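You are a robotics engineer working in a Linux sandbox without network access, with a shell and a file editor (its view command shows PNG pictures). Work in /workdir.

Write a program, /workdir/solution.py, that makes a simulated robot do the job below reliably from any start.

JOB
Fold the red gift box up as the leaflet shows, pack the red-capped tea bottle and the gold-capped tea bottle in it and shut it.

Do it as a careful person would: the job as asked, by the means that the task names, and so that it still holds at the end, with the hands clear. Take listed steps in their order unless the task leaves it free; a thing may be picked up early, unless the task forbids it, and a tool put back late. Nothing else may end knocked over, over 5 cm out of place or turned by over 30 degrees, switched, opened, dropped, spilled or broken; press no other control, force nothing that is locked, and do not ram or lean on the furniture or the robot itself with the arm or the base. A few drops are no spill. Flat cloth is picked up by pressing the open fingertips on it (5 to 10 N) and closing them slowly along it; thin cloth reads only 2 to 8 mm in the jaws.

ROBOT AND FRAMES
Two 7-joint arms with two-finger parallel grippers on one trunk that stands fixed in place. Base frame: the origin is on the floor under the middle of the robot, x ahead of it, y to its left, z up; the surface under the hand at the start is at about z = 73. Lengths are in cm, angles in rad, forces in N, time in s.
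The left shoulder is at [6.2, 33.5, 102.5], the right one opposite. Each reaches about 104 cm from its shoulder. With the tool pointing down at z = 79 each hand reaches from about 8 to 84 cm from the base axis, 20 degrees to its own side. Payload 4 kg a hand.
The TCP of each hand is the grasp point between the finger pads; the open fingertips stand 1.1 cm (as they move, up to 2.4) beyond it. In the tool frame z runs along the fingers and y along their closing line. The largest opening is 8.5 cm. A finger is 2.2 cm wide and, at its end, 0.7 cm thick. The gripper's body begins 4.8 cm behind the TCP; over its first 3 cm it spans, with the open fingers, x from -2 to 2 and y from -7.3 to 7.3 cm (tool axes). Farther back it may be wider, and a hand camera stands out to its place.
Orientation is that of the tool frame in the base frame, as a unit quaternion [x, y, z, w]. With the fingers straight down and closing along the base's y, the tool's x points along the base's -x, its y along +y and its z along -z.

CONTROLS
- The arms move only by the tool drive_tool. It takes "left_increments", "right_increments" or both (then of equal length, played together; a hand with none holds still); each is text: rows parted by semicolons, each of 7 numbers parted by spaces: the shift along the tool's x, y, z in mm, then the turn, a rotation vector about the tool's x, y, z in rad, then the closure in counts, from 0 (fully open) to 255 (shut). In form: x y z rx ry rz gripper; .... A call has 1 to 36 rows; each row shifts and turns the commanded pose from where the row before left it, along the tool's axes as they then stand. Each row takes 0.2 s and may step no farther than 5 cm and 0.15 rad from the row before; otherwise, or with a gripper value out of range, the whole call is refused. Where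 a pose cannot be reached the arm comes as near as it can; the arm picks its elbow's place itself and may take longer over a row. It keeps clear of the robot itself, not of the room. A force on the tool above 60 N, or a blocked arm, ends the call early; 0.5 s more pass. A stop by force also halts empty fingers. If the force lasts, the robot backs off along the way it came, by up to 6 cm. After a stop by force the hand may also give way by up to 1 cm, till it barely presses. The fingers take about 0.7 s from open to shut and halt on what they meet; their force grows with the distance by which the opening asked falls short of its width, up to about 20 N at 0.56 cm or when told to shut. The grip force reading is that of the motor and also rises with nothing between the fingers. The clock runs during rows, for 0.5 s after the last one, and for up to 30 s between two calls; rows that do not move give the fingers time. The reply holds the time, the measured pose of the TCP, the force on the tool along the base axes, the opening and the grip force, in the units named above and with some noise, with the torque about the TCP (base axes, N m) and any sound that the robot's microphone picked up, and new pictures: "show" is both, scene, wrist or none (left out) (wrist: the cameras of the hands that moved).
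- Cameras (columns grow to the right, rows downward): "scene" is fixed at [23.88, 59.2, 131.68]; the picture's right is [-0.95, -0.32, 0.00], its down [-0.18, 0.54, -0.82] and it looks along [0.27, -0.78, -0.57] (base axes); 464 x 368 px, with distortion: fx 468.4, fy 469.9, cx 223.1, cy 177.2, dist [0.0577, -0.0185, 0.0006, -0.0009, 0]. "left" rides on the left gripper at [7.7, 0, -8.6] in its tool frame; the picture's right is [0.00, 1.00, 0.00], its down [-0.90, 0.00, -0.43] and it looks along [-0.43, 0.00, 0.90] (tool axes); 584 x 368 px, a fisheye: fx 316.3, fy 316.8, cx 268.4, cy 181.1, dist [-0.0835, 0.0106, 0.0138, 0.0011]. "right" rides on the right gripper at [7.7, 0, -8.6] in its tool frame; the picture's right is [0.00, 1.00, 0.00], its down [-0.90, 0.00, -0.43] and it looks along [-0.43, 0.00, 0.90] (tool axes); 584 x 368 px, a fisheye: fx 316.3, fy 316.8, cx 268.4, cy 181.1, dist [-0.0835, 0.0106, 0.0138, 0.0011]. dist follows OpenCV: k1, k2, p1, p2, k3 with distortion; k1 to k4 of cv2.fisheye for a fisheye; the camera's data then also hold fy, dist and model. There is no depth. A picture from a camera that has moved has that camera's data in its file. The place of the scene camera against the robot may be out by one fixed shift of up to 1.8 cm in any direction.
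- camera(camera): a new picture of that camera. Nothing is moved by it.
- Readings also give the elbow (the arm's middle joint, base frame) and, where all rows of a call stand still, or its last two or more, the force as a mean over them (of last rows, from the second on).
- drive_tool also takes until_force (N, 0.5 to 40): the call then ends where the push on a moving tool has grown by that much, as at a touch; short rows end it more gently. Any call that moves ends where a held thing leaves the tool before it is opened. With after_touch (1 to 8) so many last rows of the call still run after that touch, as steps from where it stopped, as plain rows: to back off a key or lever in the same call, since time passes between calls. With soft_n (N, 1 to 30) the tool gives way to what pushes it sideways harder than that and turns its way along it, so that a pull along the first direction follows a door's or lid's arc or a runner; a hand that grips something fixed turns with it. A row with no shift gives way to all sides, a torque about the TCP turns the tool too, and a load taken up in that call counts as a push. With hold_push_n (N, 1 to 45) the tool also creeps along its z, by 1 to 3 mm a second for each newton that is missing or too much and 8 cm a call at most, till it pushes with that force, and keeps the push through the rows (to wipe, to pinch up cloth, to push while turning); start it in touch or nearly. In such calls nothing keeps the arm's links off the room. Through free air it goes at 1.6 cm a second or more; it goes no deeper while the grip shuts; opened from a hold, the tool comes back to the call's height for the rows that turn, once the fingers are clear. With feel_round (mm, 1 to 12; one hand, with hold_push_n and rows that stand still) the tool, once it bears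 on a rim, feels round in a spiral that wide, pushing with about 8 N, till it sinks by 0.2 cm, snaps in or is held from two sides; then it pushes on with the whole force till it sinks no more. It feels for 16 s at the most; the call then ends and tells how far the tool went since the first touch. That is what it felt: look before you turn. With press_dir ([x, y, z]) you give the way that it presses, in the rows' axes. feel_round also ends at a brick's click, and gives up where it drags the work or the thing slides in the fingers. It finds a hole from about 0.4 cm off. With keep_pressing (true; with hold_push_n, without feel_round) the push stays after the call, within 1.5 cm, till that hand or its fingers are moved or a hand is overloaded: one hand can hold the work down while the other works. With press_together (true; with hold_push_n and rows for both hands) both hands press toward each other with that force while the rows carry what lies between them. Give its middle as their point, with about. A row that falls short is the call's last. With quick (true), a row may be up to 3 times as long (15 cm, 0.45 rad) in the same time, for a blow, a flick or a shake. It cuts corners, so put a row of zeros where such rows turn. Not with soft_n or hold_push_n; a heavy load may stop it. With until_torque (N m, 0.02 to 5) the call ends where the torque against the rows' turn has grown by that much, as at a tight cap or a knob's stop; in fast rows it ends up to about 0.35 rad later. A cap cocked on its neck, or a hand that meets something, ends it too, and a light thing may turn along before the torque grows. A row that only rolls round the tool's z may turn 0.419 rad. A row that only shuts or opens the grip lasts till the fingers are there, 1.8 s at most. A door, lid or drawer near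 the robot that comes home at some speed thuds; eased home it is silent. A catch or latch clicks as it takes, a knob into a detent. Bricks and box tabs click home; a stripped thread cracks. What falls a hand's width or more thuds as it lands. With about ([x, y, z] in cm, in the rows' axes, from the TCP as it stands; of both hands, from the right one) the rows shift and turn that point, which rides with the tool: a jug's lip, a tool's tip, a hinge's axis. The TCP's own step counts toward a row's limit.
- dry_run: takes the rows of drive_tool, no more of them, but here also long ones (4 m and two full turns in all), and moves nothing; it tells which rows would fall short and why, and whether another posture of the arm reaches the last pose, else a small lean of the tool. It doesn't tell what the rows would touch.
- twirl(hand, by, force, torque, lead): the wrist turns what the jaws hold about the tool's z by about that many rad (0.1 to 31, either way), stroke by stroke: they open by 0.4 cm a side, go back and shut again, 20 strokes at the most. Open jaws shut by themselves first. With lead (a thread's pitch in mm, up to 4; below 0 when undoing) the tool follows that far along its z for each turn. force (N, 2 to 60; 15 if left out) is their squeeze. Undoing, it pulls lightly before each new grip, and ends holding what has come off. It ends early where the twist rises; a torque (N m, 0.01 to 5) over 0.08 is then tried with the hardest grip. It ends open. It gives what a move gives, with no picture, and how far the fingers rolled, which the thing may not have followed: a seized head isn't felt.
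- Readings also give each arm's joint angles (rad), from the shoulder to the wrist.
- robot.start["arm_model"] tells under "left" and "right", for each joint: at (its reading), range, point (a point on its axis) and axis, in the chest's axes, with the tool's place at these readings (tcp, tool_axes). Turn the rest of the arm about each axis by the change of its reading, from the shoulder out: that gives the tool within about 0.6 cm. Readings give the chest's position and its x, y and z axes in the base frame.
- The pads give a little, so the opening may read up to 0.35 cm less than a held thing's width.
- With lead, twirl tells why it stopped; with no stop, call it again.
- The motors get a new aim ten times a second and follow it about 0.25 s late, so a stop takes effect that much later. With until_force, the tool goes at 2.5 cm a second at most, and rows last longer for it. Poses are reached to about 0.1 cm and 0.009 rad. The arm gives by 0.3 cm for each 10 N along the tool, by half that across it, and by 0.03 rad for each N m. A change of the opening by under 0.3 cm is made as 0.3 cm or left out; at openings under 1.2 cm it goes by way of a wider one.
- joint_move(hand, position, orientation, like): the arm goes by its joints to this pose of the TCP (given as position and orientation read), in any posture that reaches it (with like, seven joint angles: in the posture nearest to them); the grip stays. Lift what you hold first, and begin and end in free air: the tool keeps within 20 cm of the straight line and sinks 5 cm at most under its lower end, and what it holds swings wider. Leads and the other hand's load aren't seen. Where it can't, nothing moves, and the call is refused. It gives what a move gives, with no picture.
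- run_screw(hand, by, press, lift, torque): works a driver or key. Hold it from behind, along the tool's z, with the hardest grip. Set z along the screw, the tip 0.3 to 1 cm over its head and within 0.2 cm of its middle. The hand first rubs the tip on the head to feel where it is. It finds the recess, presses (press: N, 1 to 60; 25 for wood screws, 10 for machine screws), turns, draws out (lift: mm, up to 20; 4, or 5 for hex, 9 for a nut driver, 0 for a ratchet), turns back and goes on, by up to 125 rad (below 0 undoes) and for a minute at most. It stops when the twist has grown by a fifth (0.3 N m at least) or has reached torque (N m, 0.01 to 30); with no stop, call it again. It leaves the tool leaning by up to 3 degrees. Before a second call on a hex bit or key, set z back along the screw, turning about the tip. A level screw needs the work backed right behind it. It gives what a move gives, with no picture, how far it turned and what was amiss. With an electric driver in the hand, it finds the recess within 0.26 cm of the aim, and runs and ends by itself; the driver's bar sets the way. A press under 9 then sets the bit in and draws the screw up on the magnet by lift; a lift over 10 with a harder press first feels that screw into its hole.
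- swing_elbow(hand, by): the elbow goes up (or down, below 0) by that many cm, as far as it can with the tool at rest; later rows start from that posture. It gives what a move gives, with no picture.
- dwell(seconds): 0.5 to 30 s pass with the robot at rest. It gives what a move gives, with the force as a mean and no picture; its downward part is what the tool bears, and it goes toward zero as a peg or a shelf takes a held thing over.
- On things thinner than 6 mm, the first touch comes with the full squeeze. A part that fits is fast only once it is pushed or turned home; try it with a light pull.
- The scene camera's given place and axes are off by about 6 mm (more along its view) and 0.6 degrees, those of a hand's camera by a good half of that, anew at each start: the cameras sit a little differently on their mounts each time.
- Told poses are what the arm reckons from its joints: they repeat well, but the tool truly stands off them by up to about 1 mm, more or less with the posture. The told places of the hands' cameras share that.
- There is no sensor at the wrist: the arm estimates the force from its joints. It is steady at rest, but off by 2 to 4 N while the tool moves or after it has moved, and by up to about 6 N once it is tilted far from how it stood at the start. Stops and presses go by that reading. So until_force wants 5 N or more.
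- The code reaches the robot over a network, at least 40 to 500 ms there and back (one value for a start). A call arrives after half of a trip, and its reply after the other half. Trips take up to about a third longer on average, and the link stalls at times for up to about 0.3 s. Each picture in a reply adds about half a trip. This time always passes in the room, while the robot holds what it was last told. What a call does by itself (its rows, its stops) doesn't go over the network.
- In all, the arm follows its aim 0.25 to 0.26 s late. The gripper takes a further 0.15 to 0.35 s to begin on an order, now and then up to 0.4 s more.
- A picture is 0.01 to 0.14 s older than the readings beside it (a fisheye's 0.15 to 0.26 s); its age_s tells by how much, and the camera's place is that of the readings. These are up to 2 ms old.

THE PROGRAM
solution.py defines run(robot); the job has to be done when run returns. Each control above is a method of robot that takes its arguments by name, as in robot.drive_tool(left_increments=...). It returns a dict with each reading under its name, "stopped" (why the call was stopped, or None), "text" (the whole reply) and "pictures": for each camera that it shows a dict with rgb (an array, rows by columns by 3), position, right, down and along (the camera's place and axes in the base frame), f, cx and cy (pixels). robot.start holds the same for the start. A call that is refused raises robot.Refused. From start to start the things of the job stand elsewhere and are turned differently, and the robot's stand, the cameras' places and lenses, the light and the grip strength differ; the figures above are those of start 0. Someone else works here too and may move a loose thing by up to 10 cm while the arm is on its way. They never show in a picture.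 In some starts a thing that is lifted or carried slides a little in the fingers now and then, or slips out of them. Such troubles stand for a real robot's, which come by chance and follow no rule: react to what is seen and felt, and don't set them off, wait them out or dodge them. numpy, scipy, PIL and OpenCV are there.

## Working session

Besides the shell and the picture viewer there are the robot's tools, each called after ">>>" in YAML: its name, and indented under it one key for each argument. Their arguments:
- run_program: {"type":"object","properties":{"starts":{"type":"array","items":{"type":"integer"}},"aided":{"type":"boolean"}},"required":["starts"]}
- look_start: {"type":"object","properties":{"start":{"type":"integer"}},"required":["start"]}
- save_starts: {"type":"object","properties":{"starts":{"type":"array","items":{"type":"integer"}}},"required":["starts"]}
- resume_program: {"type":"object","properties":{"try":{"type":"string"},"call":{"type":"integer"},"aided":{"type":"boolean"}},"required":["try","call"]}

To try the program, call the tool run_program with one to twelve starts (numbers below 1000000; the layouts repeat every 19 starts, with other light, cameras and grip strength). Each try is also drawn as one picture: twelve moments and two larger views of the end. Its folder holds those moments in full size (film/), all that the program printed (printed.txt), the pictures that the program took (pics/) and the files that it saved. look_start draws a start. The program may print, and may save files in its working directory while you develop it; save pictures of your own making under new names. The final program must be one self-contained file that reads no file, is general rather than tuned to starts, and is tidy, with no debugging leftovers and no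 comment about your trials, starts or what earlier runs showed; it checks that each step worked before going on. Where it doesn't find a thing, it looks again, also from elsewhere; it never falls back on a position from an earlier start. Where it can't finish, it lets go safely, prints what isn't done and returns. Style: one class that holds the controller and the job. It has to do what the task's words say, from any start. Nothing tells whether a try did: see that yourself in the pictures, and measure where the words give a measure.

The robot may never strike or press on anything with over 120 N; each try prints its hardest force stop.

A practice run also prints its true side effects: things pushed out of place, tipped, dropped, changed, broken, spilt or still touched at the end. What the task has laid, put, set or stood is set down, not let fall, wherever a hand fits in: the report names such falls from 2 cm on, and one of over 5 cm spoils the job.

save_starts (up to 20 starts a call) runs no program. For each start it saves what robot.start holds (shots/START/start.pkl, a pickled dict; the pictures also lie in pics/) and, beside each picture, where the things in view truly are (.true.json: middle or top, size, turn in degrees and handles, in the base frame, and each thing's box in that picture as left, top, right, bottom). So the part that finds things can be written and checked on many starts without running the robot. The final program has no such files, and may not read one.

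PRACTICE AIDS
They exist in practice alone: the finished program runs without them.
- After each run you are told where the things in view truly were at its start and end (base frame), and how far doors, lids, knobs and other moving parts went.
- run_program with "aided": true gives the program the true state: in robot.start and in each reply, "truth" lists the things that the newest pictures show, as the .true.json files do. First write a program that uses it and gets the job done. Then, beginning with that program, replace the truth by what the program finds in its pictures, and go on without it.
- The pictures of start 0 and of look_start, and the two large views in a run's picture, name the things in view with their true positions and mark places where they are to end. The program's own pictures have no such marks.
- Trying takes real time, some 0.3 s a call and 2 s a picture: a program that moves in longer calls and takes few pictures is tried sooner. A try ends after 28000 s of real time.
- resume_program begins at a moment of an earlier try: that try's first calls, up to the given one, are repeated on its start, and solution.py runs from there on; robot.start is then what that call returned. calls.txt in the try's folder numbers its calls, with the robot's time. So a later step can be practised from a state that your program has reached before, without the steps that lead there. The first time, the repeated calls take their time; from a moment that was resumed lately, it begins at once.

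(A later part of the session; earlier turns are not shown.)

```bash
cd /workdir; ls; ls dev runs; cat dev/lib0.py
```

```text
dev
pics
runs
shots
solution.py
start0
dev:
cam.py
crease.py
e1.py
job.py
kin.py
last.sh
lay.py
lib0.py
mont.py
sim.py
st_back.pkl
t1.py
t2.py
t3.py

runs:
002_start0
003_start2
004_start2
005_start2
006_start2
007_start2
008_start2
009_start2
010_start2
011_start13
012_start13
013_start6
014_start13
015_start13
016_start13
017_start13
018_start2
019_start2
020_start12
020_start2
020_start21
020_start40
020_start7
import numpy as np, cv2, time
from scipy.spatial.transform import Rotation as Rot
np.set_printoptions(precision=2,suppress=True,linewidth=200)
HANDS=('left','right')
def unit(v): v=np.asarray(v,float); return v/np.linalg.norm(v)
def frame(z,y):
    z=unit(z); y=np.asarray(y,float); y=unit(y-z*(y@z)); return np.column_stack([np.cross(y,z),y,z])
def framex(z,x):
    z=unit(z); x=np.asarray(x,float); x=unit(x-z*(x@z)); return np.column_stack([x,np.cross(z,x),z])
def rot(ax,deg): return Rot.from_rotvec(unit(ax)*np.radians(deg)).as_matrix()
def reach(op): return 1.1-4.4+np.sqrt(5.75**2-(op/2-0.56)**2)
def counts(op): return int(np.clip(round(255*(1-op/8.52)),0,255))
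SH={'red gift box ':'','left ':'L','right ':'R','front ':'f','back ':'b','outer wall':'out','inner wall':'in','wall top':'top','lid wing':'wing'}
def log(*a):
    with open('log.txt','a') as f: print(*a,file=f)
class Base:
    def __init__(s,robot):
        s.r=robot; s.last=robot.start; s.grip={h:counts(s.last[h+'_opening']) for h in HANDS}
        for h in HANDS:
            if s.grip[h]>235: s.grip[h]=255
            if s.grip[h]<5: s.grip[h]=0
        s.cmd={h:s.pose(h) for h in HANDS}; s.n=0
        s.O=np.array([0,0,73.]); s.B=np.eye(3)
    def truebox(s):
        for t in s.last.get('truth',[]):
            if t['name']=='red gift box':
                s.O=np.array([t['centre'][0],t['centre'][1],73.]); s.B=rot([0,0,1],t['yaw'])
    def pose(s,h):
        return np.array(s.last[h+'_position'],float),Rot.from_quat(s.last[h+'_orientation']).as_matrix()
    def tip(s,h):
        p,R=s.pose(h); return s.B.T@(p+R[:,2]*reach(s.last[h+'_opening'])-s.O)
    def force(s,h): return s.B.T@np.array(s.last[h+'_contact_force'])
    def K(s,tip,R,op=0,off=(0,0,0)):
        """key: fingertip middle (plus off, tool axes) at tip, box frame"""
        Rw=s.B@R; return (s.O+s.B@np.asarray(tip,float)-Rw@(np.array(off,float)+[0,0,reach(op)]),Rw,counts(op))
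    def drive(s,left=None,right=None,step=4,turn=.14,still=0,**kw):
        keys={h:k for h,k in zip(HANDS,(left,right)) if k is not None}
        keys={h:(k if isinstance(k,list) else [k]) for h,k in keys.items()}
        m=max(len(k) for k in keys.values()); cur={h:s.cmd[h] for h in keys}; dense={h:[] for h in keys}
        for i in range(m):
            tg={h:k[min(i,len(k)-1)] for h,k in keys.items()}; n=1; rv={}
            for h in keys:
                rv[h]=Rot.from_matrix(cur[h][1].T@tg[h][1]).as_rotvec()
                n=max(n,int(np.ceil(np.linalg.norm(tg[h][0]-cur[h][0])/step-1e-6)),int(np.ceil(np.linalg.norm(rv[h])/turn-1e-6)))
            for h in keys:
                for j in range(1,n+1):
                    dense[h].append((cur[h][0]+(tg[h][0]-cur[h][0])*j/n,cur[h][1]@Rot.from_rotvec(rv[h]*j/n).as_matrix(),tg[h][2]))
                cur[h]=tg[h][:2]
        for h in keys: dense[h]+=[dense[h][-1]]*still
        N=len(dense[h])
        for i in range(0,N,36):
            args={}
            for h in keys:
                p,R=s.origin(h); rows=[]
                for q,Q,g in dense[h][i:i+36]:
                    rows.append(' '.join('%.4f'%v for v in list(R.T@(q-p)*10)+list(Rot.from_matrix(R.T@Q).as_rotvec()))+' %d'%g); p,R=q,Q
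                args[h+'_increments']='; '.join(rows); s.cmd[h]=(p,R); s.grip[h]=g
            k=dict(kw)
            if i+36<N: k.pop('show',None)
            s.last=s.r.drive_tool(**args,**k); s.n+=1
            for l in s.last['text'].split('\n'):
                if not l.startswith(('left_','right_','clock','chest','left joints allow','right joints allow','stops so far')): log('   !',l[:250])
            if s.last['stopped'] or any(a in kw for a in ('hold_push_n','soft_n')):
                for h in keys: s.cmd[h]=s.pose(h)
            if 'out of reach' in s.last['text']: s.say('ABORT'); s.joints(); raise SystemError('reach')
            if s.last['stopped']: break
        return s.last
    def origin(s,h): return s.cmd[h]
    def sync(s,h): s.cmd[h]=s.pose(h)
    def joints(s): log('   joints',s.last['left_joint angles'],s.last['right_joint angles'],s.last['left_elbow'],s.last['right_elbow'])
    def home(s):
        for h,sg in (('left',1),('right',-1)):
            R=framex(DOWN,[1,0,0]); p=np.array([45,30*sg,105.])
            s.last=s.r.joint_move(hand=h,position=list(p),orientation=list(Rot.from_matrix(R).as_quat()),like=[-.2,.4,-.4,1.5,.15,1.3,-.5]); s.n+=1
            s.cmd[h]=(p,R); s.say('home',[h])
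        s.joints()
    def angles(s):
        out=[]
        for t in s.last.get('truth',[]):
            n=t['name']
            if 'now' in t and 'gift' in n:
                for a,b in SH.items(): n=n.replace(a,b)
                if abs(t['now'])>0.4: out.append(('%s=%.0f' if abs(t['now'])>10 else '%s=%.1f')%(n,t['now']))
            elif n=='red gift box': out.append('box%s %s t%s'%(t['centre'],t['yaw'],t['tilt']))
        return ' '.join(sorted(out))
    def say(s,tag='',hands=HANDS):
        log('[%d %.0fs]'%(s.n,s.last['clock']),tag,' '.join('%s tip%s F%s o%.1f'%(h[0].upper(),s.tip(h),np.round(s.force(h),1),s.last[h+'_opening']) for h in hands),'|',s.angles())
    def snap(s,cam='scene'):
        r=s.r.camera(camera=cam); s.n+=1
        s.last={**s.last,**r}; return r['pictures'][cam]
DOWN=[0,0,-1]

def H(psi,z=DOWN):
    """tool x heading psi (deg, from +v towards -u), then leaned so that the fingers point along z"""
    R=rot([0,0,1],psi)@framex(DOWN,[0,1,0]); z=unit(z); ax=np.cross(DOWN,z)
    if np.linalg.norm(ax)<1e-9: return R
    return rot(ax,np.degrees(np.arccos(-z[2])))@R
def lean(deg,u,v):
    d=unit([u,v,0]); return d*np.sin(np.radians(deg))+np.array(DOWN)*np.cos(np.radians(deg))
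```

```bash
cd /workdir; cat dev/job.py; echo ------; cat dev/e1.py; echo ------; cat dev/t3.py; echo -----; cat dev/last.sh
```

```text
MID=.14
X,Y,Z=np.eye(3)
TIPS=np.array([(a*1.1,b*.72,0) for a in(-1,1) for b in(-1,1)]+[(a*.7,b*1.3,-.55) for a in(-1,1) for b in(-1,1)])
def hinge(P,pivot,axis,deg):
    """fold the point P[0] and the directions P[1:]"""
    M=rot(axis,deg); P=np.array(P,float)@M.T; P[0]+=np.array(pivot)-M@pivot; return P
class Job(Base):
    def shot(s,tag='',views=None):
        if type(s.r).__name__=='Sim': s.r.snap(tag,views)
    def wait(s,t): s.last=s.r.dwell(seconds=t); s.n+=1
    def look(s):
        s.snap('scene'); s.truebox()
    def touch(s,p,n,R,press=0):
        """shut fingertips against the face through p with outward normal n"""
        return s.K(p+n*(-(TIPS@R.T@n).min()-press),R)
    def hold(s,h,at,R,op,push=1.1,via=()):
        low=-(np.array([(a*1.1,b*(op/2+.72),0) for a in(-1,1) for b in(-1,1)]+[(a*.7,b*(op/2+1.3),-.55) for a in(-1,1) for b in(-1,1)])@R.T)[:,2].min()
        P=lambda z:s.K([*at,.28+low+z],R,op)
        s.drive(**{h:[*via,P(12),P(1.5)]},still=1); s.drive(**{h:P(-push)},step=.6,still=1); s.say('hold',[h])
        return P
    def prise(s,h,pivot,inward,radius,R,top,pre=1.3,nudge=.4,fade=None):
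        """raise a flap by its free edge"""
        pivot=np.array([*pivot,MID]); d=np.array([*inward,0.]); axis=np.cross(Z,d)
        def key(a,pre,dz=0):
            edge=pivot+rot(axis,a)@(-d*radius-Z*MID)
            return s.K(edge+d*(pre-1.1)+Z*dz,R)
        first=np.degrees(nudge/radius)
        s.drive(**{h:[key(0,-1.3,8),key(0,-1.3,1)]},still=1)
        s.drive(**{h:[key(0,-1.2,.3),key(0,-1,-.15),key(0,pre-.3,-.12)]},step=.5,still=2); s.say('push')
        s.drive(**{h:key(first,pre-.3)},step=.3,still=2); s.say('nudge',[h])
        s.drive(**{h:key(first,-1)},step=1,still=1); s.say('off',[h])
        s.drive(**{h:[key(0,-1,-.15),key(0,pre,-.12)]},step=.5,still=2); s.say('push',[h])
        for lo,hi in ((0,top/4),(top/4,top/2),(top/2,top)):
            s.drive(**{h:[key(a,pre if fade is None else np.interp(a,*fade)) for a in np.linspace(lo,hi,5)[1:]]},step=.4*max(1,radius/10),still=1); s.say('lift%d'%hi,[h])
    def front(s):
        Rh=H(0,lean(25,0,-1)); R=H(0); U=5
        s.drive(left=s.K([0,1.5,20],Rh,8.5),right=s.K([U+6,-16,22],R))
        P=s.hold('left',(0,1.5),Rh,8.5)
        s.prise('right',(U,-6.7),(0,1),6.65,R,55); s.shot('55')
        key=lambda a:s.touch(*hinge([(U,-6.7-5,0),-Z],(0,-6.7,MID),-X,a),R,.2)
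        s.drive(right=[key(a) for a in np.linspace(85,134,5)],step=.7); s.wait(6); s.say('over',['right']); s.shot('over')
        s.drive(right=[key(110),key(80),s.K([U,-12,6],R),s.K([U+6,-13,20],R)],step=2); s.drive(left=[P(2),P(20)]); s.say('front done')
    def back(s):
        Rh=H(0,lean(45,-1,0)); R=H(0); U=4
        s.drive(left=s.K([U,33,20],R),right=s.K([18,-1,18],Rh))
        P=s.hold('right',(14,-1),Rh,0)
        s.prise('left',(U,6.7),(0,-1),25.8,R,60,pre=1.0,nudge=.8,fade=([0,10,40,60],[1,.7,.6,.5])); s.shot('60')
        key=lambda a,r:s.touch(*hinge([(U,6.7+r,0),-Z],(0,6.7,MID),X,a),R,0)
        s.drive(left=[key(a,r) for a,r in ((75,24),(90,23),(105,23))],step=1.5,still=1); s.say('105',['left']); s.shot('105')
        s.drive(left=[key(a,r) for a,r in ((118,20),(128,14),(135,9))],step=1.5); s.wait(6); s.say('over',['left']); s.shot('over')
        s.drive(left=[key(a,r) for a,r in ((126,14),(116,20),(100,24),(80,24),(68,24))],step=2.5); s.say('back',['left'])
        s.drive(left=s.K([-10,20,34],R),right=[P(2),s.K([22,-1,18],Rh)]); s.say('back done'); s.shot('done')
------
def run(robot):
    b=Base(robot); b.truebox(); snap=robot.snap if type(robot).__name__=='Sim' else (lambda *a:None)
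    b.home()
    Rh=H(0,lean(25,0,-1)); R=H(0); off=(1.1,0,0); U=5
    b.drive(left=[b.K([0,1.5,20],Rh,8.5),b.K([0,1.5,3],Rh,8.5)],right=[b.K([15,-15,22],R),b.K([U,-15,3],R,off=off)],still=2,show='scene')
    b.drive(left=b.K([0,1.5,-.9],Rh,8.5),right=b.K([U,-15,.5],R,off=off),still=2,step=.5); b.say('press'); snap()
    def key(a,pre,dz=0,r=6.65):
        return b.K(np.array([U,-6.7+pre,.14+dz])+rot([1,0,0],-a)@[0,-r,-.14],R,off=off)
    b.drive(right=[key(0,-1.2,.3),key(0,-1,-.15),key(0,1,-.12)],still=2,step=.5)
    b.drive(right=key(3.5,1),still=2,step=.3); b.say('lift',['right'])
    b.drive(right=key(3.5,-1),still=2,step=1); b.say('off',['right'])
    b.drive(right=[key(0,-1,-.15),key(0,1.3,-.12)],still=2,step=.5); b.say('push',['right'])
    b.drive(right=[key(a,1.3) for a in np.linspace(0,55,12)],still=2,step=.4); b.say('55',['right']); snap()
    b.drive(right=[key(a,.6,r=5.5) for a in np.linspace(70,135,6)],still=2,step=.6); b.say('135',['right']); snap()
    def back(tag): b.drive(right=[key(a,.6,r=5.5) for a in (110,80,45)],still=2,step=1.5); b.say(tag,['right'])
    back('rest')
    for a in (70,80,90,110):
        b.drive(right=key(a,.6,r=5.5),still=3,step=1); b.say('re%d'%a,['right'])
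    for t in (5,15,30,30):
        b.drive(right=[key(a,.6,r=5.5) for a in (80,110,135)],still=0,step=1); b.last=robot.dwell(seconds=t); b.say('held%d'%t,['right']); back('rest')
------
import sys,time,pickle; sys.path.insert(0,'/workdir/dev')
import lib0; from lib0 import *; lib0.log=print; log=print
from sim import Sim
exec(open('/workdir/dev/job.py').read())
robot=Sim(2,box=(45,2,-55),bottles=[(60,48),(55,-48)]); robot.views=[(60,25,(0,6,10),56)]
j=Job(robot); j.truebox(); j.home(); j.front(); j.look(); j.back(); j.joints()
pickle.dump(robot.state(),open('/workdir/dev/st_back.pkl','wb')); robot.save(cols=3)
-----
#!/bin/bash
d=$(ls -d /workdir/runs/* | tail -${1:-1}); for x in $d; do echo "== $x"; cat $x/log.txt | cut -c1-${2:-260}; done; date
```

```bash
cd /workdir; cat dev/sim.py; echo ------; cat dev/crease.py
```

```text
"""My own rough model of the cell, for planning clearances offline."""
import numpy as np, mujoco, pickle, json, cv2, sys, os
from scipy.spatial import ConvexHull
from scipy.spatial.transform import Rotation as Rot
sys.path.insert(0,'/workdir/dev')
from kin import Arm
from PIL import Image
HANDS=('left','right')
PAR=dict(mu_f=.4,mu_t=.4,mu_b=.4,k=.15,yld=25,fl=0.002,dens=.06,hull=True,bm=.3,lim=None)
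T=.28
def s_(v): return ' '.join('%.5f'%x for x in np.ravel(v))
class Model:
    def __init__(s,par): s.assets=[]; s.n=0; s.par=par
    def mesh(s,V,attr=''):
        s.n+=1; s.assets.append('<mesh name="m%d" vertex="%s"/>'%(s.n,s_(np.array(V)/100)))
        return '<geom type="mesh" mesh="m%d" %s/>'%(s.n,attr)
    def box(s,lo,hi,attr=''):
        lo,hi=np.array(lo,float),np.array(hi,float)
        return '<geom type="box" pos="%s" size="%s" %s/>'%(s_((lo+hi)/200),s_(abs(hi-lo)/200),attr)
    def hand(s,h,i):
        A='class="hand%d"'%i
        def disc(y,z,r,x): return [(a*x,y+r*np.cos(t),z+r*np.sin(t)) for a in(-1,1) for t in np.arange(8)*np.pi/4+np.pi/8]
        ring=lambda r,z:[(r*np.cos(t),r*np.sin(t),z) for t in np.arange(10)*np.pi/5]
        x='<body name="%s" gravcomp="1"><freejoint name="%s"/><inertial pos="0 0 0" mass="2" diaginertia=".02 .02 .02"/><site name="%s_tcp"/>'%(h,h,h)
        x+=s.mesh(ring(3.75,-10.2)+ring(3.75,-14)+[(a*1.6,b*2.3,-4.9) for a in(-1,1) for b in(-1,1)]+[(a*1.6,b*4.2,-8.2) for a in(-1,1) for b in(-1,1)],A+' name="%s_palm"'%h)
        x+=s.mesh(ring(3.9,-14)+ring(4.2,-33),A+' name="%s_wrist" rgba=".8 .8 .8 1"'%h)
        x+=s.box([-5.6,-1.7,-12.4],[-3,1.7,-8.4],A+' name="%s_plug"'%h)
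        x+=s.mesh([(a,b*1.3,c) for a,c in((6.3,-9.1),(8.6,-8.0),(9.9,-10.8),(7.7,-11.9),(3.7,-12.8),(3.7,-11.6)) for b in(-1,1)],A+' name="%s_cam"'%h)
        x+=s.mesh([(a,b*4.5,c) for a,c in((3,-15),(8.5,-16),(8.5,-19),(3,-22)) for b in(-1,1)],A+' name="%s_vis" rgba=".8 .8 .8 1"'%h)
        for sd,q in(('a','1 0 0 0'),('b','0 0 0 1')):
            n=h+sd; J='axis="1 0 0" damping=".05" armature=".002"'
            x+='<body quat="%s" gravcomp="1"><joint name="%s" pos="0 .0132 -.0775" %s/><inertial pos="0 .03 -.05" mass=".03" diaginertia="1e-5 1e-5 1e-5"/>'%(q,n,J)
            x+=s.mesh(disc(1.32,-7.75,.6,1.9)+disc(5.02,-3.35,.55,1.7),A+' name="%s_link"'%n)
            x+='<body gravcomp="1"><joint name="%sf" pos="0 .0502 -.0335" %s/><inertial pos="0 .05 -.02" mass=".03" diaginertia="1e-5 1e-5 1e-5"/>'%(n,J)
            x+=s.box([-1.1,4.26,-2.65],[1.1,4.98,1.1],A+' name="%s_pad" rgba=".45 .45 .45 1"'%n)
            back=[(a*.7,b,c) for a in(-1,1) for b in(4.9,5.55) for c in(.55,-3)]
            kn=disc(5.02,-3.35,.55,1.3)+disc(6.82,-4,.5,1.3)
            if s.par['hull']: x+=s.mesh(back+kn,A+' name="%s_back"'%n)
            else: x+=s.mesh(back,A+' name="%s_back"'%n)+s.mesh(kn,A+' name="%s_kn"'%n)
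            x+='</body></body>'
            x+='<body quat="%s" gravcomp="1"><joint name="%sd" pos="0 .0306 -.0835" %s/><inertial pos="0 .05 -.07" mass=".03" diaginertia="1e-5 1e-5 1e-5"/>'%(q,n,J)
            x+=s.mesh(disc(6.21,-8.76,.55,1.6)+disc(6.82,-4,.5,1.6),A+' name="%s_coup"'%n)+s.mesh(disc(3.06,-8.35,.7,.6)+disc(6.21,-8.5,.7,.6),A+' name="%s_drv"'%n)+'</body>'
        return x+'</body><body name="%s_m" mocap="true"><site name="%s_aim"/></body>'%(h,h)
    def blank(s):
        def slab(P,name):
            P=np.array(P,float)
            if P.shape==(2,2): return s.box([*P[0],-T/2],[*P[1],T/2],'class="card" name="%s"'%name)
            return s.mesh([(a,b,c) for a,b in P for c in(-T/2,T/2)],'class="card" name="%s"'%name)
        s.joints=[]
        def flap(name,piv,ax,P,inner=''):
            s.joints.append(name)
            return '<body name="%s"><joint name="%s" pos="%s 0" axis="%s" class="crease"/>%s%s</body>'%(name,name,s_(np.array(piv)/100),s_(ax),slab(P,name),inner)
        x='<body name="box"><freejoint name="box"/>'+slab([[-9.6,-6.7],[9.6,6.7]],'base')
        fe='';be='';wi=''
        for g,n in((-1,'left'),(1,'right')):
            m=lambda P:[(g*a,b) for a,b in P]; ax=[0,-g,0]
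            ear=[(9.3,7.05),(15.2,7.1),(15.5,7.4),(15.5,11.6),(13.3,13.0),(9.3,13.2)]
            be+=flap(n+' back ear',[g*9.3,10],ax,m(ear)); fe+=flap(n+' front ear',[g*9.3,-10],ax,m([(a,-b) for a,b in ear]))
            wi+=flap(n+' lid wing',[g*8.5,20],ax,m([(8.5,13.7),(10,14.1),(12.4,16.4),(14.1,19.2),(14.1,23.8),(8.5,25.9)]))
            inn=flap(n+' inner wall',[g*17.02,0],ax,m([(17.02,-6.4),(23.5,-6.1),(23.5,6.1),(17.02,6.4)]))
            x+=flap(n+' outer wall',[g*9.62,0],ax,m([(9.62,-6.75),(16.33,6.75)]),flap(n+' wall top',[g*16.33,0],ax,m([(16.33,-6.4),(17.02,6.4)]),inn))
        x+=flap('front wall',[0,-6.7],[-1,0,0],[[-9.3,-13.3],[9.3,-6.7]],fe)
        tuck=flap('tuck flap',[0,26.45],[1,0,0],[(-7.95,26.45),(7.95,26.45),(7.95,31.2),(7.5,32.1),(6.6,32.5),(-6.6,32.5),(-7.5,32.1),(-7.95,31.2)])
        x+=flap('back wall',[0,6.7],[1,0,0],[[-9.3,6.7],[9.3,13.4]],be+flap('lid',[0,13.4],[1,0,0],[[-8.5,13.4],[8.5,26.45]],wi+tuck))
        return x+'</body>'
    def bottle(s,n,col):
        x='<body name="%s"><freejoint name="%s"/><inertial pos="0 0 -.012" mass="%g" diaginertia="5e-4 5e-4 1.2e-4"/>'%(n,n,s.par['bm'])
        x+='<geom class="bot" name="%s_body" type="cylinder" size=".0285 .054" pos="0 0 -.019" rgba=".8 .8 .3 1"/>'%n
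        x+=s.mesh([(r*np.cos(t),r*np.sin(t),z) for r,z in((2.8,3.5),(1.8,5.5)) for t in np.arange(12)*np.pi/6],'class="bot" name="%s_sh" rgba=".8 .8 .3 1"'%n)
        return x+'<geom class="bot" name="%s_cap" type="cylinder" size=".0197 .011" pos="0 0 .066" rgba="%s"/></body>'%(n,col)
    def xml(s,edge):
        p=s.par
        body=s.hand('left',0)+s.hand('right',1)+s.blank()+s.bottle('red','.9 .1 .1 1')+s.bottle('gold','.9 .7 .1 1')
        body+=s.box([edge,-60,69],[edge+68,110,73],'name="table" rgba=".7 .55 .35 1" contype="16" conaffinity="15" friction="%g" priority="1" solref=".004 1" solimp=".95 .99 .001"'%p['mu_t'])
        act='';eq=''
        for h in HANDS:
            for k in range(6):
                g=[0]*6; g[k]=1; kp=[3500,3500,2800,33,33,33][k]
                act+='<position site="%s_tcp" refsite="%s_aim" gear="%s" kp="%g" kv="%g"/>'%(h,h,s_(g),kp,kp*.07)
            act+='<position name="%s_g" joint="%sa" kp="20" kv="1" forcerange="-2.2 2.2"/>'%(h,h)
            E='solref=".004 1" solimp=".98 .999 .001"'
            eq+='<joint joint1="%sb" joint2="%sa" %s/>'%(h,h,E)
            for sd in 'ab': eq+='<joint joint1="%sf" joint2="%s" polycoef="0 -1 0 0 0" %s/><joint joint1="%sd" joint2="%s" %s/>'%(h+sd,h+sd,E,h+sd,h+sd,E)
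        return '''<mujoco><compiler angle="radian"/><option timestep=".002" integrator="implicitfast" cone="elliptic" impratio="10"><flag multiccd="enable"/></option>
<default><default class="card"><geom density="%g" friction="%g" rgba=".8 .2 .2 1" contype="4" conaffinity="15" solref=".004 1" solimp=".95 .99 .001"/></default>
<default class="bot"><geom friction=".6" contype="8" conaffinity="15" condim="4" solref=".004 1" solimp=".95 .99 .001"/></default>
<default class="crease"><joint stiffness="%g" damping=".002" armature="2e-5" frictionloss="%g" range="-.6 3.1"/></default>
<default class="hand0"><geom friction="%g .01" condim="4" priority="2" contype="1" conaffinity="14" rgba=".2 .2 .25 1" solref=".004 1" solimp=".95 .99 .001"/></default>
<default class="hand1"><geom friction="%g .01" condim="4" priority="2" contype="2" conaffinity="13" rgba=".2 .25 .2 1" solref=".004 1" solimp=".95 .99 .001"/></default></default>
<asset>%s</asset><worldbody>%s</worldbody><equality>%s</equality><actuator>%s</actuator></mujoco>'''%(p['dens']/T*1000,p['mu_b'],p['k'],p['fl'],p['mu_f'],p['mu_f'],''.join(s.assets),body,eq,act)
def ang_of(op): return np.arctan2(3.7,4.4)-np.arcsin((op/2-.56)/5.749)
def op_of(a): return 2*(5.749*np.sin(np.arctan2(3.7,4.4)-a)+.56)
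EDGE=[20,26,29,27.5,29,29,25,30.5,25.5,31,33.5,35,25,36,27,35,24.5,29,29.5]
class Refused(Exception): pass
class Sim:
    Refused=Refused
    def __init__(s,start=2,box=None,bottles=None,**par):
        s.par={**PAR,**par}; st=pickle.load(open('/workdir/shots/%d/start.pkl'%start,'rb')); th={}
        for c in ['scene','left','right']:
            for t in json.load(open('/workdir/shots/%d/pics/000_%s.true.json'%(start,c)))['things']: th[t['name']]=t
        M=Model(s.par); s.m=m=mujoco.MjModel.from_xml_string(M.xml(EDGE[start])); s.d=d=mujoco.MjData(m); s.J=M.joints
        s.qa=np.array([m.joint(n).qposadr[0] for n in s.J]); s.edge=EDGE[start]
        b=th['red gift box']; box=box or (*b['centre'][:2],b['yaw'])
        s.put('box',[box[0],box[1],73+T/2],Rot.from_euler('z',box[2],degrees=True).as_matrix())
        for i,n in enumerate(('red','gold')): s.put(n,[*(bottles[i] if bottles else th[n+'-capped tea bottle']['centre'][:2]),80.3],np.eye(3))
        s.arm={h:Arm(st,h) for h in HANDS}; s.q={h:np.array(st[h+'_joint angles']) for h in HANDS}
        s.cmd={}; s.g={h:0 for h in HANDS}; s.notes=[]; s.st=st; s.latched={}; s.films=[]; s.every=None; s.touch={}; s.views=None
        for h in HANDS:
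            s.cmd[h]=(np.array(st[h+'_position']),Rot.from_quat(st[h+'_orientation']).as_matrix()); s.put(h,*s.cmd[h]); s.aim(h,*s.cmd[h])
        s.setup(); s.advance(.2); s.start={**st,**s.reply(None)}
    def setup(s):
        if os.path.exists('/workdir/dev/crease.py'):
            import crease; s.crease=crease.Crease(s)
        else: s.crease=None
    def put(s,n,p,R):
        a=s.m.joint(n).qposadr[0]; s.d.qpos[a:a+3]=np.array(p)/100; s.d.qpos[a+3:a+7]=Rot.from_matrix(R).as_quat(scalar_first=True)
    def aim(s,h,p,R):
        i=s.m.body(h+'_m').mocapid[0]; s.d.mocap_pos[i]=np.array(p)/100; mujoco.mju_mat2Quat(s.d.mocap_quat[i],np.ascontiguousarray(R).ravel())
    def pose(s,n): b=s.d.body(n); return b.xpos*100,b.xmat.reshape(3,3).copy()
    def force(s,h):
        i=HANDS.index(h)*7; a=s.m.joint(h).dofadr[0]; return -s.d.qfrc_actuator[a:a+3].copy()
    def tick(s):
        m,d=s.m,s.d
        for h in HANDS:
            i=HANDS.index(h)*7+6; want=ang_of(8.55*(1-s.g[h]/255)-(.5 if s.g[h]==255 else 0))
            d.ctrl[i]+=np.clip(want-d.ctrl[i],-.024,.024)
        if s.crease: s.crease.tick()
        else:
            q=d.qpos[s.qa]; y=np.radians(s.par['yld']); m.qpos_spring[s.qa]=np.clip(m.qpos_spring[s.qa],q-y,q+y)
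        mujoco.mj_step(m,d,10)
    def advance(s,t):
        for _ in range(int(round(t/.02))): s.tick()
    def contacts(s):
        f=np.zeros(6); out={}
        for i in range(s.d.ncon):
            c=s.d.contact[i]; a,b=s.m.geom(c.geom1).name,s.m.geom(c.geom2).name
            ha=a.startswith(HANDS) and '_' in a; hb=b.startswith(HANDS) and '_' in b
            if ha or hb:
                mujoco.mj_contactForce(s.m,s.d,i,f); k=(a,b) if ha else (b,a)
                out[k]=out.get(k,0)+f[0]
        return out
    def ikrow(s,h,p,R):
        A=s.arm[h]; pref=s.q[h].copy(); pref[2]*=.9
        q,e=A.ik(p,R,s.q[h],pref=None,it=30)
        s.q[h]=q; P=A.fk(q)[2]
        if e>.3: s.notes.append('%s hand OUT OF REACH %.1f q=%s'%(h,e,np.round(q,2)))
        if np.linalg.norm(P[5]-P[1])<25.5: s.notes.append('%s wrist near shoulder'%h)
        if min(P[3][2],P[5][2])<84: s.notes.append('%s arm low: elbow z %.0f wrist z %.0f'%(h,P[3][2],P[5][2]))
    def drive_tool(s,left_increments=None,right_increments=None,show=None,until_force=None,**kw):
        rows={h:[np.array(r.split(),float) for r in t.split(';')] for h,t in zip(HANDS,(left_increments,right_increments)) if t}
        stop=None; f0={h:s.force(h) for h in HANDS}
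        for i in range(len(next(iter(rows.values())))):
            old=dict(s.cmd); n=10
            if until_force: n=max(10,int(max(np.linalg.norm(r[i][:3]) for r in rows.values())/25/.02))
            for h,r in rows.items():
                if np.linalg.norm(r[i][:3])>50.01 or np.linalg.norm(r[i][3:6])>(.42 if np.abs(r[i][3:5]).max()<1e-6 else .1501): raise Refused('row too long')
                s.g[h]=r[i][6]
            for j in range(1,n+1):
                for h,r in rows.items():
                    p,R=old[h]; s.cmd[h]=(p+R@r[i][:3]/10*j/n,R@Rot.from_rotvec(r[i][3:6]*j/n).as_matrix()); s.aim(h,*s.cmd[h])
                s.tick()
                if j%2==0:
                    con=s.contacts()
                    for k,v in con.items(): s.touch[k]=max(s.touch.get(k,0),v)
                    for h in rows:
                        F=sum(v for k,v in con.items() if k[0].startswith(h)) 
                        net=np.linalg.norm(s.net(h))
                        if net>60: stop='the force on the tool passed its limit'
                        if until_force and np.linalg.norm(s.net(h)-f0[h])>until_force: stop='the force on the tool changed by as much as was asked'
                    if stop: break
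            for h in rows: s.ikrow(h,*s.cmd[h])
            s.rowcount=getattr(s,'rowcount',0)+1
            if s.every and s.rowcount%s.every==0: s.snap()
            if stop:
                for h in rows: s.cmd[h]=s.pose(h); s.aim(h,*s.cmd[h])
                break
        s.advance(.6); return s.reply(stop)
    def net(s,h):
        a=s.m.joint(h).dofadr[0]; return s.d.qfrc_constraint[a:a+3].copy()
    def joint_move(s,hand,position,orientation,like=None):
        p,R=np.array(position),Rot.from_quat(orientation).as_matrix(); A=s.arm[hand]
        s.q[hand],e=A.ik(p,R,like if like is not None else s.q[hand],it=200); s.cmd[hand]=(p,R); s.put(hand,p,R); s.aim(hand,p,R); s.advance(.2); return s.reply(None)
    def dwell(s,seconds): s.advance(seconds); return s.reply(None)
    def camera(s,camera): return {**s.reply(None),'pictures':{camera:None}}
    def reply(s,stop):
        r={'stopped':stop,'clock':s.d.time,'pictures':{}}
        for h in HANDS:
            p,R=s.pose(h); r[h+'_position']=list(p); r[h+'_orientation']=list(Rot.from_matrix(R).as_quat()); r[h+'_contact_force']=list(s.net(h))
            r[h+'_opening']=max(0,op_of(s.d.joint(h+'a').qpos[0])); r[h+'_joint angles']=[round(float(x),2) for x in s.q[h]]; r[h+'_elbow']=[round(float(x)) for x in s.arm[h].fk(s.q[h])[2][3]]
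        p,R=s.pose('box'); tr=[{'name':'red gift box','centre':[round(float(x),2) for x in p],'yaw':round(float(np.degrees(np.arctan2(R[1,0],R[0,0]))),1),'tilt':round(np.degrees(np.arccos(min(1,R[2,2]))))}]
        tr+=[{'name':'red gift box '+n,'now':float(np.degrees(s.d.qpos[a]))} for n,a in zip(s.J,s.qa)]
        for n in('red','gold'):
            p,R=s.pose(n); tr+=[{'name':n+'-capped tea bottle','centre':list(p)},{'name':n+' bottle cap','centre':list(p+R[:,2]*6.9)}]
        r['truth']=tr; lines=list(dict.fromkeys(n[:22] for n in s.notes)); lines=[[m for m in s.notes if m.startswith(l)][-1] for l in lines]
        t=['%s>%s %.0f'%(a.replace('left','L').replace('right','R'),b,v) for (a,b),v in s.touch.items() if v>.05 and (not a.endswith(('pad','back')) or s.par.get('all'))]
        r['text']='\n'.join(['clock']+lines+(['touch: '+', '.join(t)] if t else [])+([stop] if stop else [])); s.notes=[]; s.touch={}
        return r
    # ---------------------------------------------------------------- drawing
    def faces(s):
        if not hasattr(s,'hulls'):
            s.hulls=[]
            for g in range(s.m.ngeom):
                t=s.m.geom_type[g]; z=s.m.geom_size[g]
                if t==6: V=np.array([(a,b,c) for a in(-1,1) for b in(-1,1) for c in(-1,1)])*z
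                elif t==5: V=np.array([(z[0]*np.cos(a),z[0]*np.sin(a),c*z[1]) for a in np.arange(14)*np.pi/7 for c in(-1,1)])
                else: i=s.m.geom_dataid[g]; V=s.m.mesh_vert[s.m.mesh_vertadr[i]:s.m.mesh_vertadr[i]+s.m.mesh_vertnum[i]]
                V=np.array(V,float)*100; Hh=ConvexHull(V); F={}
                for e,tri in zip(Hh.equations,Hh.simplices): F.setdefault(tuple(np.round(e[:3],2)+0.),set()).update(tri)
                fl=[]
                for n,idx in F.items():
                    P=V[list(idx)]; c=P.mean(0); a=P[0]-c; b=np.cross(n,a); fl.append((np.array(n),P[np.argsort(np.arctan2((P-c)@b,(P-c)@a))]))
                s.hulls.append(fl)
        for g,fl in enumerate(s.hulls):
            R=s.d.geom_xmat[g].reshape(3,3); p=s.d.geom_xpos[g]*100
            for n,P in fl: yield g,R@n,P@R.T+p
    def draw(s,az,el,centre=(0,2,8),w=44,size=(440,380)):
        """orthographic view in the box's frame; az 0 looks from the front"""
        if not hasattr(s,'ref') or s.par.get('follow',True):
            p,R=s.pose('box'); y=np.arctan2(R[1,0],R[0,0]); s.ref=(np.array([p[0],p[1],73]),Rot.from_euler('z',y).as_matrix())
        O,B=s.ref; a,e=np.radians([az,el]); fw=B@np.array([-np.sin(a)*np.cos(e),np.cos(a)*np.cos(e),-np.sin(e)]); rt=B@np.array([np.cos(a),np.sin(a),0]); dn=np.cross(fw,rt)
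        C=np.array([rt,dn,fw]); c=O+B@centre; k=size[0]/w; img=np.full((size[1],size[0],3),235,np.uint8); Z=np.full(img.shape[:2],1e9,np.float32); ID=np.zeros(img.shape[:2],np.int32); n_=0
        for g,n,P in s.faces():
            nc=C@n
            if nc[2]>-1e-3: continue
            Q=(P-c)@C.T; uv=Q[:,:2]*k+np.array(size)/2; lo=np.maximum(np.floor(uv.min(0)).astype(int),0); hi=np.minimum(np.ceil(uv.max(0)).astype(int)+1,size)
            if (hi<=lo).any(): continue
            mk=np.zeros((hi[1]-lo[1],hi[0]-lo[0]),np.uint8); cv2.fillConvexPoly(mk,np.round((uv-lo)*16).astype(np.int32),1,shift=4)
            z=Q[0,2]-(nc[0]*(np.arange(lo[0],hi[0])[None]-uv[0,0])+nc[1]*(np.arange(lo[1],hi[1])[:,None]-uv[0,1]))/k/nc[2]; z=np.clip(z,Q[:,2].min(),Q[:,2].max())
            sl=(slice(lo[1],hi[1]),slice(lo[0],hi[0])); w_=(mk>0)&(z<Z[sl]); Z[sl][w_]=z[w_]; ID[sl][w_]=g+1
            img[sl][w_]=np.clip(s.m.geom_rgba[g,:3]*255*(.7+.6*max(0,nc@[-.35,-.5,-.79]))+15,0,255)
        ed=(ID!=np.roll(ID,1,0))|(ID!=np.roll(ID,1,1)); img[ed]=img[ed]//2
        return img
    def snap(s,tag='',views=None):
        ims=[s.draw(*v) for v in (views or s.views or [(30,30)])]
        cv2.putText(ims[0],'%s %.0fs'%(tag,s.d.time),(4,14),0,.5,(0,0,255),1); s.films+=ims
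    def save(s,path='/workdir/pics/s.png',cols=4):
        f=s.films+[np.zeros_like(s.films[0])]*(-len(s.films)%cols)
        Image.fromarray(np.vstack([np.hstack(f[i:i+cols]) for i in range(0,len(f),cols)])).save(path)
    def state(s): return (s.d.qpos.copy(),s.d.qvel.copy(),s.d.ctrl.copy(),s.m.qpos_spring.copy(),dict(s.cmd),dict(s.g),dict(s.q),s.crease.state() if s.crease else None)
    def restore(s,x):
        s.d.qpos[:],s.d.qvel[:],s.d.ctrl[:],s.m.qpos_spring[:]=x[:4]; s.cmd,s.g,s.q=dict(x[4]),dict(x[5]),dict(x[6])
        if s.crease: s.crease.restore(x[7])
        for h in HANDS: s.aim(h,*s.cmd[h])
        s.advance(.04); s.start={**s.st,**s.reply(None)}
------
import numpy as np
W={'front wall':18.6,'back wall':18.6,'lid':17,'tuck flap':15.9,'ear':6.15,'wing':12.2,'outer wall':13.4,'wall top':12.8,'inner wall':12.8}
class Crease:
    def __init__(s,sim):
        s.m,s.d,s.qa=sim.m,sim.d,sim.qa; s.j=np.array([s.m.joint(n).id for n in sim.J]); s.dof=s.m.jnt_dofadr[s.j]
        s.w=np.array([[v for k,v in W.items() if n.endswith(k)][0] for n in sim.J])/18.6
        s.top=np.zeros(len(s.j)); s.r=np.zeros(len(s.j)); s.m.dof_frictionloss[s.dof]=.027*s.w
        s.m.dof_solref[s.dof]=[.004,1]; s.m.dof_solimp[s.dof,:2]=[.99,.999]; s.m.dof_armature[s.dof]=3e-5; s.tick()
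    def tick(s):
        q=np.degrees(s.d.qpos[s.qa]); s.top=np.maximum(s.top,abs(q))
        for g in (1,-1):
            a=g*q; r=g*s.r; on=a>9
            r=np.where(on,np.maximum(r,.46*(a-10)),r); r=np.where(on&(.59*(a-9)>r),r+(.59*(a-9)-r)*.02/3.5,r); s.r=g*r
        s.m.qpos_spring[s.qa]=np.radians(s.r)
        s.m.jnt_stiffness[s.j]=s.w*np.interp(s.top,[16,25,40,53,68,83,125,180],[1.5,1.3,.85,.56,.42,.34,.25,.22])
    def state(s): return s.top.copy(),s.r.copy()
    def restore(s,x): s.top,s.r=x[0].copy(),x[1].copy()
```

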